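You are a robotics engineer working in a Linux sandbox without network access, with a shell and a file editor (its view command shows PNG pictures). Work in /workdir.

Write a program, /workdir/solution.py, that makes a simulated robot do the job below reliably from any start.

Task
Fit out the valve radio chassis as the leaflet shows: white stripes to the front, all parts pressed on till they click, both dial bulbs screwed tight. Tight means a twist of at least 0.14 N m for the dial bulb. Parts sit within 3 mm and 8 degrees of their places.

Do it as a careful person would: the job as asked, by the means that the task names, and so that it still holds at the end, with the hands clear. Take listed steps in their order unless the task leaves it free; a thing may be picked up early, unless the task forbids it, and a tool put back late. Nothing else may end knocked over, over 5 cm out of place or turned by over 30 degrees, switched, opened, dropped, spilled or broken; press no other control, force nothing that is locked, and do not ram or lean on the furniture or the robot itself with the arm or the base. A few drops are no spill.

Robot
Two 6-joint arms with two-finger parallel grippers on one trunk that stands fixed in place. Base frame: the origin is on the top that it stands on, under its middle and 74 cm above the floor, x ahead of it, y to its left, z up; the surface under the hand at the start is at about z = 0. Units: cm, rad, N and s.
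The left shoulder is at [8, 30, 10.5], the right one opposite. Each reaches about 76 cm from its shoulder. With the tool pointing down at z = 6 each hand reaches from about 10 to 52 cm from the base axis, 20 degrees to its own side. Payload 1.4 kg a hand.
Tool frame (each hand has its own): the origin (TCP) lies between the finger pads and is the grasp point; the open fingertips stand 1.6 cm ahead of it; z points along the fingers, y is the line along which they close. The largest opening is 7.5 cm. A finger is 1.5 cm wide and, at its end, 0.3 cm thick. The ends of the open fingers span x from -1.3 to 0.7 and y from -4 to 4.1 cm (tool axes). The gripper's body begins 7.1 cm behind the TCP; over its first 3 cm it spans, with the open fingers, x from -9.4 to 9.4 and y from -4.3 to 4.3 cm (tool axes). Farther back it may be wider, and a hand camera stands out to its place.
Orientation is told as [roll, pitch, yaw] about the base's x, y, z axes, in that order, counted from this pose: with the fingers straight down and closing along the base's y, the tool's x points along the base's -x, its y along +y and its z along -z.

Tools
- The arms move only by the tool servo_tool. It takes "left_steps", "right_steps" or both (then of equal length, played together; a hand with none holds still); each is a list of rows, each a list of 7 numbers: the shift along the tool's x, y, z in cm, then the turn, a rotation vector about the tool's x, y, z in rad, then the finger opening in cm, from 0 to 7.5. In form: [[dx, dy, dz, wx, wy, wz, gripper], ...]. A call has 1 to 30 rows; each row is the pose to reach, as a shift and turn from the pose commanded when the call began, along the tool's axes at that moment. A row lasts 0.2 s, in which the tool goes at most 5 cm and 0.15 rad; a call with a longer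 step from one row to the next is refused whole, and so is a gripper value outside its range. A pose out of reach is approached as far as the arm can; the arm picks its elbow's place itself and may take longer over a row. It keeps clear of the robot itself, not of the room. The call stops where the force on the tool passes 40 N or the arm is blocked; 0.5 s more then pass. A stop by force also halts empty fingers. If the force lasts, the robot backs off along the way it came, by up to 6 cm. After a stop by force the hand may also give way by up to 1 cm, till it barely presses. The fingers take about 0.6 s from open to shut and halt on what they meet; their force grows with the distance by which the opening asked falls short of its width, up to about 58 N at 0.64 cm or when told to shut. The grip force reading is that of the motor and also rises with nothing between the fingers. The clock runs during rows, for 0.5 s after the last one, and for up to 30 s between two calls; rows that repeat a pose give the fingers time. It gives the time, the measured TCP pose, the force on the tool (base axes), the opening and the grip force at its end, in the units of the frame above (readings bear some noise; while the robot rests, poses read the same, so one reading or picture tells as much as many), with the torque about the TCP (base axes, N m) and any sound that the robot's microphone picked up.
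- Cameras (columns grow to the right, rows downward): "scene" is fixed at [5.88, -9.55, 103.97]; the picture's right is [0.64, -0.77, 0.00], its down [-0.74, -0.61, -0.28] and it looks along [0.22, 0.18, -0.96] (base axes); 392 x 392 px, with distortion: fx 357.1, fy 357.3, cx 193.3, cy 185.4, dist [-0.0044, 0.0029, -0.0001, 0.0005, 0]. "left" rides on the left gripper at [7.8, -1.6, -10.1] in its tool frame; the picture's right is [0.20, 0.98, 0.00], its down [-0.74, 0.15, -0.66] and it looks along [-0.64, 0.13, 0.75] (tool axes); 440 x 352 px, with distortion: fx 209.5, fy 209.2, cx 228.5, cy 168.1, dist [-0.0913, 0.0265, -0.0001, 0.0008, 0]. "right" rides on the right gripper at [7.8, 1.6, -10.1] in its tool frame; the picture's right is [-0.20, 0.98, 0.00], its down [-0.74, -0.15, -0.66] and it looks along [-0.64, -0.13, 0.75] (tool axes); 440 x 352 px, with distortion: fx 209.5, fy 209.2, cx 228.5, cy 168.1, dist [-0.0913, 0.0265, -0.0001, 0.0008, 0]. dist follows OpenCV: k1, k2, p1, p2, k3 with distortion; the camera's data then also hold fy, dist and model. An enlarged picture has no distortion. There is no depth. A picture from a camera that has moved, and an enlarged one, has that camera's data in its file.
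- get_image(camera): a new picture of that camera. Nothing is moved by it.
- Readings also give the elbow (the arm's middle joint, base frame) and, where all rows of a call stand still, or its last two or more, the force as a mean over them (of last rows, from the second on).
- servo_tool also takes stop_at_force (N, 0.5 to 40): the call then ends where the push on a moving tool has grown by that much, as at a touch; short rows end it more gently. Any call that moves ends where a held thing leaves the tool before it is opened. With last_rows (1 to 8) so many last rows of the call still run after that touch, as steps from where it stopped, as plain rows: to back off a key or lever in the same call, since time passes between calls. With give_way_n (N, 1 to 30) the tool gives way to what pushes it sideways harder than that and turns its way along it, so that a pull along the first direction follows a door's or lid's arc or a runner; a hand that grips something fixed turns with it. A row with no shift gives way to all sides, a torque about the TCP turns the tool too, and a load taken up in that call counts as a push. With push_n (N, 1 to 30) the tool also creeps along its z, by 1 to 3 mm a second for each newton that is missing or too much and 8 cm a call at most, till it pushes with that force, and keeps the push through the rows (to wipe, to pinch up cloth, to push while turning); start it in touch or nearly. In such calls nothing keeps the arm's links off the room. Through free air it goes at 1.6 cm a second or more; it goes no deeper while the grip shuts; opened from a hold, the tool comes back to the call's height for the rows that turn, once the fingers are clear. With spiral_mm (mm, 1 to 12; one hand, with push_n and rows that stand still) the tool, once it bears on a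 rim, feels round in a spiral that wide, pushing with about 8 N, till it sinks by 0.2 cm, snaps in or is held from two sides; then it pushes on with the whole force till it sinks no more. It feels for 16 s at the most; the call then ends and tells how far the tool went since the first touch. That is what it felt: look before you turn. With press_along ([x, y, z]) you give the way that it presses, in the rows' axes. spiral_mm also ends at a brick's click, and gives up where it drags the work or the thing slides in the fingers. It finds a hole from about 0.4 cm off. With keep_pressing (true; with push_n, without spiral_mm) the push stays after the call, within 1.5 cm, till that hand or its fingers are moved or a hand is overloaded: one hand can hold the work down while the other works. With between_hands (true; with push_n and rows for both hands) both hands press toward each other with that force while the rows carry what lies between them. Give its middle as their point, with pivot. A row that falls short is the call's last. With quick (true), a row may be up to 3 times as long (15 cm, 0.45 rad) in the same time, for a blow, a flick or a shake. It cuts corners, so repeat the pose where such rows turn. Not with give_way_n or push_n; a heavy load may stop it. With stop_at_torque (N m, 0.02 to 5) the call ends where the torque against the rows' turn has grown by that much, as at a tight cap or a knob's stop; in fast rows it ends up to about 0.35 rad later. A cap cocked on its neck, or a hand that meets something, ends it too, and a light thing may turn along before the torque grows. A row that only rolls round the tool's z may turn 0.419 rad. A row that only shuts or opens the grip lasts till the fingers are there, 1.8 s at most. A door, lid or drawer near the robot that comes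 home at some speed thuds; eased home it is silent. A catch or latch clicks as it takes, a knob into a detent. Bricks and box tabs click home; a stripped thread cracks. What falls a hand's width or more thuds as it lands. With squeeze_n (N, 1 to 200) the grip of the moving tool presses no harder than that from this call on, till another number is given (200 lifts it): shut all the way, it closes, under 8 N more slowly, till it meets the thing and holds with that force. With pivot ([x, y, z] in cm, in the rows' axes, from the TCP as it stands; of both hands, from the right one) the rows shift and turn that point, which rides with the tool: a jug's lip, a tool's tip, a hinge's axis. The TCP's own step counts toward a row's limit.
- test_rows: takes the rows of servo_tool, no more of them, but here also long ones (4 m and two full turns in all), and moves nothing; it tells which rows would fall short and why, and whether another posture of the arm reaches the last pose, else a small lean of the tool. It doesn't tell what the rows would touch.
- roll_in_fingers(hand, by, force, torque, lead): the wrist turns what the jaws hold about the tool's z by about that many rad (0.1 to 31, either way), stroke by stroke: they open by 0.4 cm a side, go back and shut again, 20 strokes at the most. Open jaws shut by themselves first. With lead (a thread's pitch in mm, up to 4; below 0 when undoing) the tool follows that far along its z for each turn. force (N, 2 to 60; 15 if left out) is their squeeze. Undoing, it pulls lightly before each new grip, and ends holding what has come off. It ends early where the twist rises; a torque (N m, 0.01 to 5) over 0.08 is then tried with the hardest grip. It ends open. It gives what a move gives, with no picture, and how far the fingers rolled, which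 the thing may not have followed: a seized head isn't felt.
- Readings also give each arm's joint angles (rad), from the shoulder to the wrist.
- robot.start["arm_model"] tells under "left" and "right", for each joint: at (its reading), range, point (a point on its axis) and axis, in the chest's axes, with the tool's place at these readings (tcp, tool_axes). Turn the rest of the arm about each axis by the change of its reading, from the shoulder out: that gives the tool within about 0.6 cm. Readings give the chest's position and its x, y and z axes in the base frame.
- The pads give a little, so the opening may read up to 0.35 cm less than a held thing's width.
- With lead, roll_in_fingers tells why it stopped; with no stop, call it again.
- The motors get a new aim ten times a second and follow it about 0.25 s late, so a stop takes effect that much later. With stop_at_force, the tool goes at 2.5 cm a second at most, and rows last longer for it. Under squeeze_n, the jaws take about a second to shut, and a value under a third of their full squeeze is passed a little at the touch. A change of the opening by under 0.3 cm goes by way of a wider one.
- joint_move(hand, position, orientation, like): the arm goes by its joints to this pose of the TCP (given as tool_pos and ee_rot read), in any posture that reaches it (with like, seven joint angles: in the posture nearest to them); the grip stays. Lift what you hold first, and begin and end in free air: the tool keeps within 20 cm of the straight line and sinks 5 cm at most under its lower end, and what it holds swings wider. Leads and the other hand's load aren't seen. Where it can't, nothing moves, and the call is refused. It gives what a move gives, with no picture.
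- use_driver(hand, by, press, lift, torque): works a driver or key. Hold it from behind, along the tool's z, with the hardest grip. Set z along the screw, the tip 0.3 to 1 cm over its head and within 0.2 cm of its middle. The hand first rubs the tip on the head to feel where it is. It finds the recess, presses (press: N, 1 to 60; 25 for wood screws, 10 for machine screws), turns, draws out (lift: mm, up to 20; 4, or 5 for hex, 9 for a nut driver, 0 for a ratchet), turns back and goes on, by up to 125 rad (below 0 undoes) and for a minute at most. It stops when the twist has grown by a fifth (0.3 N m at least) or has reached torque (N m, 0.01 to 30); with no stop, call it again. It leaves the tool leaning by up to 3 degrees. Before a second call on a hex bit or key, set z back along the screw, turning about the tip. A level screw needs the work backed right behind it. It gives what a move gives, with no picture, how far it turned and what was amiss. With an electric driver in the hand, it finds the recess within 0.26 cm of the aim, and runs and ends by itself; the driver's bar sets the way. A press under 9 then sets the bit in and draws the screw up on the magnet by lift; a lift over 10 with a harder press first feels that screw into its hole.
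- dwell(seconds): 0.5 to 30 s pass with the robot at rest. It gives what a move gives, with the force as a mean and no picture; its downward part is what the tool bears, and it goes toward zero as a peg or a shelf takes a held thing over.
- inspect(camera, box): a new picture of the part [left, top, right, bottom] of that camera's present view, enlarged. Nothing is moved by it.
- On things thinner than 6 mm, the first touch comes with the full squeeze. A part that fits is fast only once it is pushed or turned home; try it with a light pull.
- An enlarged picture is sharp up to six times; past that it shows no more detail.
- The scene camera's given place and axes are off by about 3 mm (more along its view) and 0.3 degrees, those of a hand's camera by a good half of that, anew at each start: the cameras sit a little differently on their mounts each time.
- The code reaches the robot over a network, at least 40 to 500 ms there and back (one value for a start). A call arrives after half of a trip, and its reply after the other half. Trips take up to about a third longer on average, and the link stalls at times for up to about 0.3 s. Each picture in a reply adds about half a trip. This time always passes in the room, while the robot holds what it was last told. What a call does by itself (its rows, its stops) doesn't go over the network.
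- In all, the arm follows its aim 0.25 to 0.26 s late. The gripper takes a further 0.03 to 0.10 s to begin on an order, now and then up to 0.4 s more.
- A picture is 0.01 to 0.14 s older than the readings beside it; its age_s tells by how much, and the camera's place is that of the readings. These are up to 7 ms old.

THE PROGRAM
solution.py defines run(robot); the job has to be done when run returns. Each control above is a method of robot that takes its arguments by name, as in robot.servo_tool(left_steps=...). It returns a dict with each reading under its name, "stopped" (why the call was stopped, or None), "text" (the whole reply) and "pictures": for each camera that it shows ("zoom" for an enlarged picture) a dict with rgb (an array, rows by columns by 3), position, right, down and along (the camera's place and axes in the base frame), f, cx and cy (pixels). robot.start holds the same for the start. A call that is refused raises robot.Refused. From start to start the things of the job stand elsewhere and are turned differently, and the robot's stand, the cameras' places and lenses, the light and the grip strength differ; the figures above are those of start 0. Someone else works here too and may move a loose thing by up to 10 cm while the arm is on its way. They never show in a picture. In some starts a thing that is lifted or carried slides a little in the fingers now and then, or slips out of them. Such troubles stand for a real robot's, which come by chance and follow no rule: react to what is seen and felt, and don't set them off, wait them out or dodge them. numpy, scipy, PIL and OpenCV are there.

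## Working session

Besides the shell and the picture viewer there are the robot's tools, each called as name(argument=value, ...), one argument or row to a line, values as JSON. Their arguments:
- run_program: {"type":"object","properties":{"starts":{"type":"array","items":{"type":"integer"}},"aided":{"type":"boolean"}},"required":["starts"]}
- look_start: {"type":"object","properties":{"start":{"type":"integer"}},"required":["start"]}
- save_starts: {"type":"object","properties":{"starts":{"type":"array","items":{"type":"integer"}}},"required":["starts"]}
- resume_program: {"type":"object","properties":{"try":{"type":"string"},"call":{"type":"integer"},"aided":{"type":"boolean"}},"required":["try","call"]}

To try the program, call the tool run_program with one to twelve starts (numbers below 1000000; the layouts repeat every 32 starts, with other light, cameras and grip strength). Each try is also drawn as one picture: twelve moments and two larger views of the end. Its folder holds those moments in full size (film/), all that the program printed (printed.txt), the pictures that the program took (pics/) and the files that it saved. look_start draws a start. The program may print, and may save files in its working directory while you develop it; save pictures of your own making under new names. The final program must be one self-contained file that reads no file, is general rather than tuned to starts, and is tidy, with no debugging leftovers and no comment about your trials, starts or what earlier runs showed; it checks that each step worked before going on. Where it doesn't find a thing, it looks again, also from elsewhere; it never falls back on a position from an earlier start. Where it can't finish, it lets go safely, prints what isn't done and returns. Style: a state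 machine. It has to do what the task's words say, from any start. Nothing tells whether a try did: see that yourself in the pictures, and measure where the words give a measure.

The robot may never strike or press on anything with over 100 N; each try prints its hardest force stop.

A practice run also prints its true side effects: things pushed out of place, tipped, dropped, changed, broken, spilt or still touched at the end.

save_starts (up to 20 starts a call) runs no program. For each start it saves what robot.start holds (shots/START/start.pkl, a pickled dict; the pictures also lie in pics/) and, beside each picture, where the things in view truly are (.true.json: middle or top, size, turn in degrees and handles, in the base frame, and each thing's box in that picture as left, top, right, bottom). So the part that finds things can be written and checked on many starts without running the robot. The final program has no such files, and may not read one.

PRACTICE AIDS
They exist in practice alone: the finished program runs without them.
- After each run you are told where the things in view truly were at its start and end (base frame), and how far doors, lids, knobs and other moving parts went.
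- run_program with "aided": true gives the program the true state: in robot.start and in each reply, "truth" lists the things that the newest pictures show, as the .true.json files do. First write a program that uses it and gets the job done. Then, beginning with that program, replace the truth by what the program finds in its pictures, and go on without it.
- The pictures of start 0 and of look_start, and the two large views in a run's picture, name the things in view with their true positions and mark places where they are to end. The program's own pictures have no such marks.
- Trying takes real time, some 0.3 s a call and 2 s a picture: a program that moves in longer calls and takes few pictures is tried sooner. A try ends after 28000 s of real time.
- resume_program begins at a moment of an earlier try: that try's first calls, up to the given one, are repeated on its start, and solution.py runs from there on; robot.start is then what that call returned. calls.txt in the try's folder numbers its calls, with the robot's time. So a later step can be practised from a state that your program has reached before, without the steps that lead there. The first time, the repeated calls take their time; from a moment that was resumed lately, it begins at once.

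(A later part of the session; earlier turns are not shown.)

```bash
cd /workdir && wc -l src/*.py && cat src/a_geom.py src/b_vision.py
```

```text
  151 src/a_geom.py
  402 src/b_vision.py
  273 src/c_models.py
  298 src/d_arm.py
   76 src/e_paths.py
  217 src/f_bench.py
   48 src/x_exp.py
 1465 total
from functools import lru_cache

import numpy as np
import cv2
from scipy.sparse.csgraph import dijkstra
from scipy.spatial import ConvexHull
from scipy.spatial.transform import Rotation

EX, EY, EZ = np.eye(3)
TOOL_DOWN = np.diag([-1.0, 1.0, -1.0])


def unit(v):
    return v / np.maximum(np.linalg.norm(v, axis=-1, keepdims=True), 1e-12)


def wrap(a):
    return (a + np.pi) % (2 * np.pi) - np.pi


def rot(v):
    return Rotation.from_rotvec(np.array(v, float)).as_matrix()


def rotvec(R):
    return Rotation.from_matrix(R).as_rotvec()


def rot_z(a):
    return rot(np.multiply.outer(a, EZ))


def rot_y(a):
    return rot(np.multiply.outer(a, EY))


def circle(count):
    return rot_z(np.arange(count) * 2 * np.pi / count)[:, :, 0]


def grid(x0, x1, y0, y1, step, z=0.0):
    x, y = np.meshgrid(np.arange(x0, x1 + 1e-6, step), np.arange(y0, y1 + 1e-6, step))
    return np.c_[x.ravel(), y.ravel(), np.full(x.size, z)]


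def pose(R=np.eye(3), p=(0, 0, 0)):
    R, p = np.asarray(R, float), np.asarray(p, float)
    T = np.zeros(np.broadcast_shapes(R.shape[:-2], p.shape[:-1]) + (4, 4))
    T[..., :3, :3], T[..., :3, 3], T[..., 3, 3] = R, p, 1
    return T


def inv(T):
    R = np.swapaxes(T[..., :3, :3], -1, -2)
    return pose(R, -(R @ T[..., :3, 3:])[..., 0])


def apply(T, points):
    """Moves points by a pose; many poses give a row of points for each."""
    if T.ndim > 2:
        return np.atleast_2d(points) @ np.swapaxes(T[..., :3, :3], -1, -2) + T[..., None, :3, 3]
    return np.asarray(points, float) @ T[:3, :3].T + T[:3, 3]


def shifted(T, d):
    return pose(T[..., :3, :3], T[..., :3, 3] + d)


def blend(A, B, s):
    s = np.asarray(s, float)[..., None]
    return pose(rot(s * rotvec(B[:3, :3] @ A[:3, :3].T)) @ A[:3, :3], A[:3, 3] + s * (B[:3, 3] - A[:3, 3]))


def apart(A, B):
    """Distance and angle between two poses."""
    return np.linalg.norm(A[:3, 3] - B[:3, 3]), np.linalg.norm(rotvec(A[:3, :3] @ B[:3, :3].T))


# ---------------------------------------------------------------- arm kinematics
# Joints are counted alike for both arms: swing, shoulder, elbow, wrist pitch, wrist yaw, roll.
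SHOULDER_OUT, SHOULDER_Z, UPPER_ARM, FOREARM, FOREARM_BEND = 2.0, 10.5, 26.4, 25.224, 0.2402
WRIST_LINK, HAND_LENGTH, HAND_OFFSET = 7.406, 16.625, 4.40
JOINT_LOW = np.array([-2.58, -1.536, 0.035, -1.536, -1.536, -2.059])
JOINT_HIGH = np.array([2.58, 2.059, 3.054, 1.536, 1.536, 2.059])
ARM_BASE = {"left": np.array([6.0, 30.0, 0.0]), "right": np.array([6.0, -30.0, 0.0])}


def joints_from_reading(side, angles):
    s = -1.0 if side == "left" else 1.0
    return np.array([s * angles[0], angles[1], angles[3], angles[4], s * (angles[5] - np.pi / 2), s * angles[6]])


def arm_chain(side, q):
    """Tool pose, and a point and the axis of every joint, for joint angles of any leading shape."""
    q = np.asarray(q, float)
    c, s = np.cos(q[..., :1]), np.sin(q[..., :1])
    out, across = c * EX + s * EY, c * EY - s * EX

    def in_plane(a):
        return np.sin(a) * out + np.cos(a) * EZ

    pitch = np.cumsum(q[..., 1:4], axis=-1)
    shoulder = ARM_BASE[side] + SHOULDER_OUT * out + SHOULDER_Z * EZ
    elbow = shoulder + UPPER_ARM * in_plane(pitch[..., :1])
    wrist = elbow + FOREARM * in_plane(pitch[..., 1:2] - FOREARM_BEND)
    ahead, under = in_plane(pitch[..., 2:]), in_plane(pitch[..., 2:] + np.pi / 2)
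    centre = wrist + WRIST_LINK * ahead
    z = np.cos(q[..., 4:5]) * ahead + np.sin(q[..., 4:5]) * np.cross(under, ahead)
    x = np.cos(q[..., 5:]) * under + np.sin(q[..., 5:]) * np.cross(z, under)
    T = pose(np.stack([x, np.cross(z, x), z], -1), centre + HAND_LENGTH * z + HAND_OFFSET * x)
    zero = np.zeros_like(out)
    return (T, np.stack([zero + ARM_BASE[side], shoulder, elbow, wrist, centre, centre], -2),
            np.stack([zero + EZ, across, across, across, under, z], -2))


def forward(side, q):
    return arm_chain(side, q)[0]


def inverse(side, T):
    """Joint angles for tool poses, and how far the arm is from stretched or folded (below 0: out of reach)."""
    x, z = T[..., :3, 0], T[..., :3, 2]
    centre = T[..., :3, 3] - HAND_LENGTH * z - HAND_OFFSET * x - ARM_BASE[side]
    swing = np.arctan2(centre[..., 1], centre[..., 0])
    c, s = np.cos(swing)[..., None], np.sin(swing)[..., None]
    out, across = c * EX + s * EY, c * EY - s * EX
    pitch = np.arctan2((z * out).sum(-1), z[..., 2]) % (2 * np.pi)
    yaw = -np.arcsin(np.clip((z * across).sum(-1), -1, 1))
    under = np.cos(pitch)[..., None] * out - np.sin(pitch)[..., None] * EZ
    roll = np.arctan2((x * np.cross(z, under)).sum(-1), (x * under).sum(-1))
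    radius = np.hypot(centre[..., 0], centre[..., 1])
    r = radius - SHOULDER_OUT - WRIST_LINK * np.sin(pitch)
    h = centre[..., 2] - SHOULDER_Z - WRIST_LINK * np.cos(pitch)
    cosine = (r * r + h * h - UPPER_ARM ** 2 - FOREARM ** 2) / (2 * UPPER_ARM * FOREARM)
    bend = np.arccos(np.clip(cosine, -1, 1))
    shoulder = np.arctan2(r, h) - np.arctan2(FOREARM * np.sin(bend), UPPER_ARM + FOREARM * np.cos(bend))
    elbow = bend + FOREARM_BEND
    q = np.stack([swing, shoulder, elbow, pitch - shoulder - elbow, yaw, roll], -1)
    return q, np.minimum(bend - 0.25, (radius - 5.0) / 20)


def jacobian(side, q, point=None):
    """Shift (cm) of a point on the tool and turn (rad) of the tool, in base axes, for each joint."""
    T, points, axes = arm_chain(side, q)
    point = T[:3, 3] if point is None else point
    return np.vstack([np.cross(axes, point - points).T, axes.T])


def pose_from_reading(side, reply):
    R = Rotation.from_euler("xyz", reply[side + "_ee_rot"]).as_matrix() @ TOOL_DOWN
    return pose(R, reply[side + "_tool_pos"])


# ---------------------------------------------------------------- shapes
def tone(colour, against=None):
    """The way in colour space in which a face stands out from its neighbour or from any background."""
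    if colour is None:
        return np.zeros(3)
    colour = np.array(colour, float)
    if against is not None:
        step = colour - against
    else:
        step = colour - colour.mean() + 0.3 * (colour.mean() - 115)
    return unit(step) if np.linalg.norm(step) > 12 else np.zeros(3)


def hull_planes(points):
    return np.unique(ConvexHull(points).equations.round(5), axis=0)


class Solids:
    """Convex bodies, each given by its planes, that hide things from a camera."""

    def __init__(self, bodies=()):
        self.bodies = list(bodies)
        self.planes = np.vstack(self.bodies) if self.bodies else np.zeros((0, 4))
        self.starts = np.cumsum([0] + [len(b) for b in self.bodies[:-1]])

    def at(self, T):
        back = inv(T)
        return Solids([b @ back for b in self.bodies])

    def __add__(self, other):
        return Solids(self.bodies + other.bodies)

    def hide(self, eye, points):
        if not self.bodies or not len(points):
            return np.zeros(len(points), bool)
        rays = points - eye
        height = self.planes[:, :3] @ eye + self.planes[:, 3]
        slope = rays @ self.planes[:, :3].T
        slope[np.abs(slope) < 1e-9] = 1e-9
        t = -height / slope
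        enter = np.maximum.reduceat(np.where(slope < 0, t, 0.0), self.starts, axis=1)
        leave = np.minimum.reduceat(np.where(slope > 0, t, 1.0), self.starts, axis=1)
        return ((leave - enter) * np.linalg.norm(rays, axis=1)[:, None] > 0.03).any(1)


class Shape:
    """The edges by which a thing is recognised. Each lies between two faces, the first on its left."""

    def __init__(self):
        self.blocks, self.bodies, self.tints = [], [], [np.zeros((0, 9))]

    def add(self, a, b, first, second, colours, sharp, weight=1.0):
        both = colours[0] is not None and colours[1] is not None
        fields = (a, b, first, second, tone(colours[0]), -tone(colours[1]),
                  tone(colours[0], colours[1]) if both else tone(colours[0]) - tone(colours[1]), [float(sharp), weight])
        count = len(np.atleast_2d(a))
        self.blocks.append(np.hstack([np.broadcast_to(f, (count, np.shape(f)[-1])) for f in fields]))

    def patch(self, corners, colour, ground, weight=1.0, sides=None):
        """A flat mark; its corners run anticlockwise as seen from outside."""
        corners = np.array(corners, float)
        normal = unit(np.cross(corners[1] - corners[0], corners[2] - corners[1]))
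        sides = slice(None) if sides is None else list(sides)
        self.add(corners[sides], np.roll(corners, -1, 0)[sides], normal, normal, (colour, ground), True, weight)

    def label(self, x, y, z, length, width, colour, ground, weight=1.0):
        self.patch([(x + i * length / 2, y + j * width / 2, z) for i, j in ((-1, -1), (1, -1), (1, 1), (-1, 1))],
                   colour, ground, weight)

    def disc(self, x, y, z, radius, colour, ground, weight=1.0):
        self.patch(1.013 * radius * circle(16) + (x, y, z), colour, ground, weight)

    def lathe(self, x, y, profile, weight=1.0, sides=32, solid=True):
        """A round body. Profile rows, from below: radius, height, colour from there on, and whether it is a rim."""
        out = circle(sides)
        facing = unit(out + np.roll(out, -1, 0))
        rings = [np.array([x, y, z]) + r * out for r, z, _, _ in profile]
        normals = [-EZ + 0 * out]
        for (r0, z0, _, _), (r1, z1, _, _) in zip(profile, profile[1:]):
            normals.append(unit((z1 - z0) * facing + (r0 - r1) * EZ))
        normals.append(EZ + 0 * out)
        for k, (r, z, colour, rim) in enumerate(profile):
            if rim is not None and r > 0:
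                self.add(rings[k], np.roll(rings[k], -1, 0), normals[k + 1], normals[k],
                         (colour, profile[max(k - 1, 0)][2]), rim, weight)
            if k + 1 < len(profile) and profile[k + 1][1] > z + 1e-3:
                self.add(rings[k], rings[k + 1], np.roll(normals[k + 1], 1, 0), normals[k + 1], (colour, colour), False, weight)
                if solid:
                    corners = [np.array([x, y, h]) + max(s - 0.03, 0.01) * out[::sides // 8]
                               for s, h in ((r, z), profile[k + 1][:2])]
                    self.bodies.append(hull_planes(np.vstack(corners)))

    def box(self, low, high, colour, weight=1.0, foot=True):
        ends = np.array([low, high], float)
        for axis in range(3):
            i, j = (axis + 1) % 3, (axis + 2) % 3
            for u, v in ((0, 0), (0, 1), (1, 0), (1, 1)):
                a, b = ends.copy()
                a[i] = b[i] = ends[u, i]
                a[j] = b[j] = ends[v, j]
                faces = [(2 * u - 1) * np.eye(3)[i], (2 * v - 1) * np.eye(3)[j]]
                if foot or b[2] > low[2]:
                    self.add(a, b, *faces[::1 if u == v else -1], (colour, colour), True, weight)
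        self.bodies.append(box_planes(ends[0] + 0.02, ends[1] - 0.02))

    def tint(self, points, normals, colour):
        """Spots on the surface whose colour is known."""
        self.tints.append(np.hstack(np.broadcast_arrays(np.atleast_2d(points), normals, colour)).astype(float))

    def band(self, radius, heights, colour):
        for z in heights:
            self.tint(radius * circle(10) + z * EZ, circle(10), colour)

    def lid(self, radius, z, colour):
        self.tint(radius * circle(5) + z * EZ, EZ, colour)

    def done(self):
        self.edges, self.solids, self.spots = np.vstack(self.blocks), Solids(self.bodies), np.vstack(self.tints)
        return self

    def outline(self, view, T, blockers, count):
        """About so many visible points on the edges: edge numbers, places along them, tones and weights."""
        eye = apply(inv(T), view.camera[:3, 3])
        e = self.edges
        towards = unit(eye - e[:, 0:3])
        first, second = (towards * e[:, 6:9]).sum(1), (towards * e[:, 9:12]).sum(1)
        crease = (first > 0.08) & (second > 0.08) & (e[:, 21] > 0)
        index = np.flatnonzero(crease | (first * second < 0))
        (a, depth_a), (b, depth_b) = view.project(apply(T, e[index, 0:3])), view.project(apply(T, e[index, 3:6]))
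        near = (np.minimum(depth_a, depth_b) > 1.5) & (np.maximum(a, b) > 0).all(1) & (np.minimum(a, b) < view.size).all(1)
        index, length = index[near], np.minimum(np.linalg.norm(a - b, axis=1), 400)[near]
        length = length * np.minimum(e[index, 22], 1.0)
        reach = np.cumsum(length)
        marks = np.arange(0.5, reach[-1], max(reach[-1] / count, 1.5)) if len(reach) else np.zeros(0)
        slot = np.searchsorted(reach, marks)
        index, along = index[slot], 1 - (reach[slot] - marks) / length[slot]
        local = self.points(index, along)[0]
        seen = view.shows(apply(T, local), 4, blockers)
        seen[seen] = ~self.solids.hide(eye, local[seen])
        index, along = index[seen], along[seen]
        tones = np.where(crease[index, None], e[index, 18:21], np.where(first[index, None] > 0, e[index, 12:15], e[index, 15:18]))
        return index, along, tones, np.maximum(e[index, 22], 1.0)

    def points(self, index, along):
        a, b = self.edges[index, 0:3], self.edges[index, 3:6]
        return a + along[:, None] * (b - a), unit(b - a)


def box_planes(low, high):
    return np.vstack([np.c_[np.eye(3), -np.array(high, float)], np.c_[-np.eye(3), np.array(low, float)]])


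# ---------------------------------------------------------------- pictures
MAT, WOOD = (130, 143, 121), (215, 168, 112)


PALETTE = np.stack(np.meshgrid(*[np.arange(1.5, 256, 4, dtype=np.float32)] * 3, indexing="ij"), -1).reshape(-1, 3)


def colour_density(colour):
    """How likely each shade of the palette is on a surface of this colour: in shadow, in the light, or glossy."""
    colour, density = np.array(colour, float), 0.0
    for share, light, gloss in ((0.35, 0.5, 0), (0.45, 0.95, 0), (0.2, 0.85, 50)):
        mean = np.minimum(light * colour + gloss, 248)
        covariance = 0.16 ** 2 * np.outer(colour, colour) + (9 + 0.5 * gloss) ** 2 + (2.5 + mean.max() / 50) ** 2 * np.eye(3)
        root = np.linalg.inv(np.linalg.cholesky(covariance)).astype(np.float32)
        off = (PALETTE - mean.astype(np.float32)) @ root.T
        density = density + share * np.linalg.det(root) * (1 + np.einsum("ij,ij->i", off, off) / 8) ** -5.5
    return density


GROUNDS = {colour: colour_density(colour) for colour in (MAT, WOOD)}


@lru_cache(None)
def likeness(colour):
    """For each shade of the palette: how much it speaks for this colour rather than for the ground, from 0 to 1."""
    own = colour_density(colour)
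    return (own / (own + 6e-6 + 0.5 * sum(density for other, density in GROUNDS.items() if other != colour))).astype(np.float32)


def shades(pixels):
    r, g, b = np.moveaxis(np.minimum(pixels, 255).astype(np.int32) >> 2, -1, 0)
    return r << 12 | g << 6 | b


def sample(image, pixels):
    pixels = np.asarray(pixels, np.float32)
    return cv2.remap(image, pixels[..., 0], pixels[..., 1], cv2.INTER_LINEAR, borderMode=cv2.BORDER_REPLICATE)


class View:
    """A picture with its lens, the place of its camera and what is known to block its sight."""

    def __init__(self, picture, camera=None, blockers=Solids()):
        self.rgb = np.asarray(picture["rgb"], np.uint8)
        self.size = np.array(self.rgb.shape[1::-1])
        self.focal = np.array([picture["f"], picture.get("fy", picture["f"])])
        self.centre = np.array([picture["cx"], picture["cy"]]) - 0.5
        self.dist = np.array(picture.get("dist", np.zeros(5)), float)
        if camera is None:
            u, _, v = np.linalg.svd(np.array([picture["right"], picture["down"], picture["along"]]).T)
            camera = pose(u @ v, picture["position"])
        self.camera, self.blockers = camera, blockers
        self.gain = np.ones(3, np.float32)
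        self.slopes = self.maps = self.shades = None

    def project(self, points):
        local = (points - self.camera[:3, 3]) @ self.camera[:3, :3]
        flat = local[..., :2] / np.maximum(local[..., 2:], 0.1)
        if self.dist.any():
            k1, k2, p1, p2, k3 = self.dist
            x, y = flat[..., :1], flat[..., 1:]
            r2 = np.minimum(x * x + y * y, 3.0)
            flat = flat * (1 + r2 * (k1 + r2 * (k2 + r2 * k3))) + np.concatenate(
                [2 * p1 * x * y + p2 * (r2 + 2 * x * x), p1 * (r2 + 2 * y * y) + 2 * p2 * x * y], -1)
        return flat * self.focal + self.centre, local[..., 2]

    def shows(self, points, margin=4, blockers=Solids()):
        pixels, depth = self.project(points)
        seen = (depth > 1.5) & (pixels > margin).all(1) & (pixels < self.size - 1 - margin).all(1)
        seen[seen] = ~(self.blockers + blockers).hide(self.camera[:3, 3], points[seen])
        return seen

    def rays(self, pixels):
        flat = (np.array(pixels, float).reshape(-1, 2) - self.centre) / self.focal
        if self.dist.any():
            flat = cv2.undistortPoints(flat[:, None], np.eye(3), self.dist)[:, 0]
        return unit(np.c_[flat, np.ones(len(flat))]) @ self.camera[:3, :3].T

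    def on_level(self, pixels, z):
        rays, eye = self.rays(pixels), self.camera[:3, 3]
        return eye + rays * ((z - eye[2]) / np.minimum(rays[:, 2], -0.02))[:, None]

    def paint(self, colour, where=slice(None)):
        """How much the pixels look like this colour."""
        if self.shades is None:
            self.shades = shades(cv2.GaussianBlur(self.rgb.astype(np.float32), (0, 0), 0.8) * self.gain)
        return likeness(tuple(int(c) for c in colour))[self.shades[where]]

    def facing(self, spots, poses):
        eyes = apply(inv(poses), self.camera[:3, 3])
        return (unit(eyes - spots[:, :3]) * spots[:, 3:6]).sum(-1)

    def spot_matches(self, spots, poses, blockers=None):
        """For each pose and spot: how well its colour is met (0 to 1), and how squarely it is seen."""
        points, facing = apply(poses, spots[:, :3]), self.facing(spots, poses)
        pixels, depth = self.project(points)
        seen = (facing > 0.2) & (depth > 1.5) & (pixels > 0).all(-1) & (pixels < self.size - 1).all(-1)
        if blockers is not None:
            seen[seen] = self.shows(points[seen], 0, blockers)
        x, y = np.rint(np.where(seen[..., None], pixels, 0)).astype(int).transpose(2, 0, 1)
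        matches = np.zeros(seen.shape)
        for colour in np.unique(spots[:, 6:], axis=0):
            k = (spots[:, 6:] == colour).all(1)
            matches[:, k] = self.paint(colour, (y[:, k], x[:, k]))
        return matches, seen * facing

    def gradients(self):
        if self.slopes is None:
            smooth = cv2.GaussianBlur(self.rgb.astype(np.float32), (0, 0), 0.7)
            self.slopes = [cv2.Sobel(smooth, cv2.CV_32F, i, 1 - i, scale=1 / 8) for i in (1, 0)]
        return self.slopes

    def edge_maps(self):
        """How much each pixel looks like an edge, for eight directions."""
        if self.maps is None:
            gx, gy = self.gradients()
            xx, yy, xy = (gx * gx).sum(2), (gy * gy).sum(2), (gx * gy).sum(2)
            a = np.arange(8, dtype=np.float32)[:, None, None] * np.float32(np.pi / 8)
            c, s = np.cos(a), np.sin(a)
            strength = np.sqrt(np.maximum(c * c * xx + 2 * c * s * xy + s * s * yy, 0))
            strength = np.maximum(strength - 1.5 * np.roll(strength, 4, 0) - 1.0, 0)
            self.maps = strength / (strength + 6)
        return self.maps

    def normals(self, points, tangents):
        """Pixels of edge points and the directions across the edges, towards their first faces."""
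        pixels = self.project(points)[0]
        along = unit(self.project(points + 0.01 * tangents)[0] - pixels)
        return pixels, np.stack([along[:, 1], -along[:, 0]], 1)

    def nearest_edges(self, pixels, normals, tones, reach):
        """How far across each point the likeliest edge lies, and how clear it is (0 to 1)."""
        steps = np.arange(-int(reach) - 1, int(reach) + 2)
        where = pixels[:, None] + steps[None, :, None] * normals[:, None]
        gx, gy = (sample(g, where) for g in self.gradients())
        nx, ny = normals[:, None, :1], normals[:, None, 1:]
        across, lengthwise = gx * nx + gy * ny, gx * ny - gy * nx
        size = np.linalg.norm(across, axis=2)
        toned = np.linalg.norm(tones, axis=1)[:, None] > 0.1
        strength = np.where(toned, 0.3 * size + 0.7 * (across * unit(tones)[:, None]).sum(2), size)
        clear = np.maximum(strength - 0.8 * np.linalg.norm(lengthwise, axis=2) - 0.7, 0)
        clear = (clear / (clear + 5))[:, 1:-1]
        before, here, after = strength[:, :-2], strength[:, 1:-1], strength[:, 2:]
        clear = clear * ((here >= before) & (here > after))
        best = np.argmax(clear * np.exp(-0.5 * (steps[1:-1] / (0.9 * reach)) ** 2), axis=1)
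        pick = (np.arange(len(best)), best)
        bulge = np.maximum(2 * here[pick] - before[pick] - after[pick], 1e-6)
        return steps[1:-1][best] + np.clip((after[pick] - before[pick]) / (2 * bulge), -0.5, 0.5), clear[pick]


# ---------------------------------------------------------------- fitting shapes to pictures
def nudged(T, step):
    return pose(rot(step[3:]) @ T[:3, :3], T[:3, 3] + step[:3])


def difference(T, T0):
    return np.r_[T[:3, 3] - T0[:3, 3], rotvec(T[:3, :3] @ T0[:3, :3].T)]


def spread(shift, turn, axes=np.eye(3)):
    """The covariance of a pose whose shifts and turns along these axes have these standard deviations."""
    basis = np.kron(np.eye(2), axes)
    return basis @ np.diag(np.r_[np.ones(3) * shift, np.ones(3) * turn] ** 2) @ basis.T


def lever(arm):
    """How a pose error about one point reads at a point so far away."""
    L = np.eye(6)
    L[:3, 3:] = np.cross(arm, np.eye(3))
    return L


class Fit:
    def __init__(self, T, information=np.zeros((6, 6)), score=0.0, count=0, surprise=0.0):
        self.T, self.information, self.score, self.count, self.surprise = T, information, score, count, surprise


def fit_shape(shape, T, views, prior, reaches=(8, 5, 3, 2), blockers=Solids(), mean=None, count=500):
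    """Draws a shape's edges onto those of the pictures. The score tells what share of them was found."""
    mean = T if mean is None else mean
    stiffness = np.linalg.inv(prior)
    for reach in reaches:
        found, total, seen = [], 0.0, 0
        for view in views:
            index, along, tones, weights = shape.outline(view, T, blockers, count)
            if len(index):
                local, tangents = shape.points(index, along)
                pixels, normals = view.normals(apply(T, local), tangents @ T[:3, :3].T)
                offsets, clear = view.nearest_edges(pixels, normals, tones, reach)
                found.append((view, local, pixels + offsets[:, None] * normals, normals, clear * weights))
                total, seen = total + weights.sum(), seen + len(index)
        if seen < 12:
            return Fit(T)
        for width in (max(0.6 * reach, 0.8), max(0.35 * reach, 0.6), max(0.2 * reach, 0.5)):
            information, pull, score = np.zeros((6, 6)), np.zeros(6), 0.0
            for view, local, targets, normals, weights in found:
                points = apply(T, local)
                pixels = view.project(points)[0]
                slope = ((view.project(points + 0.001 * np.eye(3)[:, None])[0] - pixels) * normals).sum(2).T * 1000
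                rows = np.hstack([slope, np.cross(points - T[:3, 3], slope)])
                gaps = ((targets - pixels) * normals).sum(1)
                trust = weights / (1 + (gaps / width) ** 2) ** 2 / (6 * width ** 2)
                information += rows.T @ (rows * trust[:, None])
                pull += rows.T @ (trust * gaps)
                score += (weights * np.exp(-0.5 * (gaps / 0.9) ** 2)).sum()
            T = nudged(T, np.linalg.solve(information + stiffness, pull - stiffness @ difference(T, mean)))
    off = difference(T, mean)
    return Fit(T, information, score / total, seen, float(np.sqrt(off @ stiffness @ off)))


def best_shifts(shape, T, view, reach, blockers=Solids(), count=300, keep=1):
    """The shifts in the picture, up to so many pixels, at which the shape's outline meets the most edges."""
    index, along, _, weights = shape.outline(view, T, blockers, count)
    if len(index) < 12:
        return []
    local, tangents = shape.points(index, along)
    pixels, normals = view.normals(apply(T, local), tangents @ T[:3, :3].T)
    direction = np.rint(np.arctan2(normals[:, 1], normals[:, 0]) * 8 / np.pi).astype(int) % 8
    maps, reach = view.edge_maps(), int(reach)
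    total = np.zeros((2 * reach + 1, 2 * reach + 1), np.float32)
    for d, (x, y), weight in zip(direction, np.rint(pixels).astype(int), weights):
        x0, y0 = max(x - reach, 0), max(y - reach, 0)
        window = maps[d, y0:y + reach + 1, x0:x + reach + 1]
        top, left = y0 - y + reach, x0 - x + reach
        total[top:top + window.shape[0], left:left + window.shape[1]] += weight * window
    total = cv2.GaussianBlur(total / np.float32(weights.sum()), (0, 0), 1.0)
    ys, xs = np.nonzero(total >= cv2.dilate(total, np.ones((7, 7))))
    order = np.argsort(-total[ys, xs])[:keep]
    middle = pixels.mean(0)
    return [(float(total[y, x]), middle, middle + (x - reach, y - reach)) for y, x in zip(ys[order], xs[order])]


def search_shape(shape, guesses, view, prior, reach, blockers=Solids(), mean=None, level=None, tries=3, count=500):
    """Fits a shape from the best of many guesses, each slid over the picture (on a level, if one is given)."""
    starts = []
    eye = view.camera[:3, 3]
    for T in guesses:
        for value, old, new in best_shifts(shape, T, view, reach, blockers, keep=2):
            if level is None:
                a, b = view.rays([old, new])
                turn = rot(np.cross(a, b))
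                starts.append((value, pose(turn, eye - turn @ eye) @ T))
            else:
                a, b = view.on_level([old, new], level)
                starts.append((value, shifted(T, b - a)))
    starts.sort(key=lambda s: -s[0])
    fits = [fit_shape(shape, T, [view], prior, (6, 4, 3, 2), blockers, mean, count) for _, T in starts[:tries]]
    return max(fits, key=lambda f: f.score, default=Fit(guesses[0]))
```

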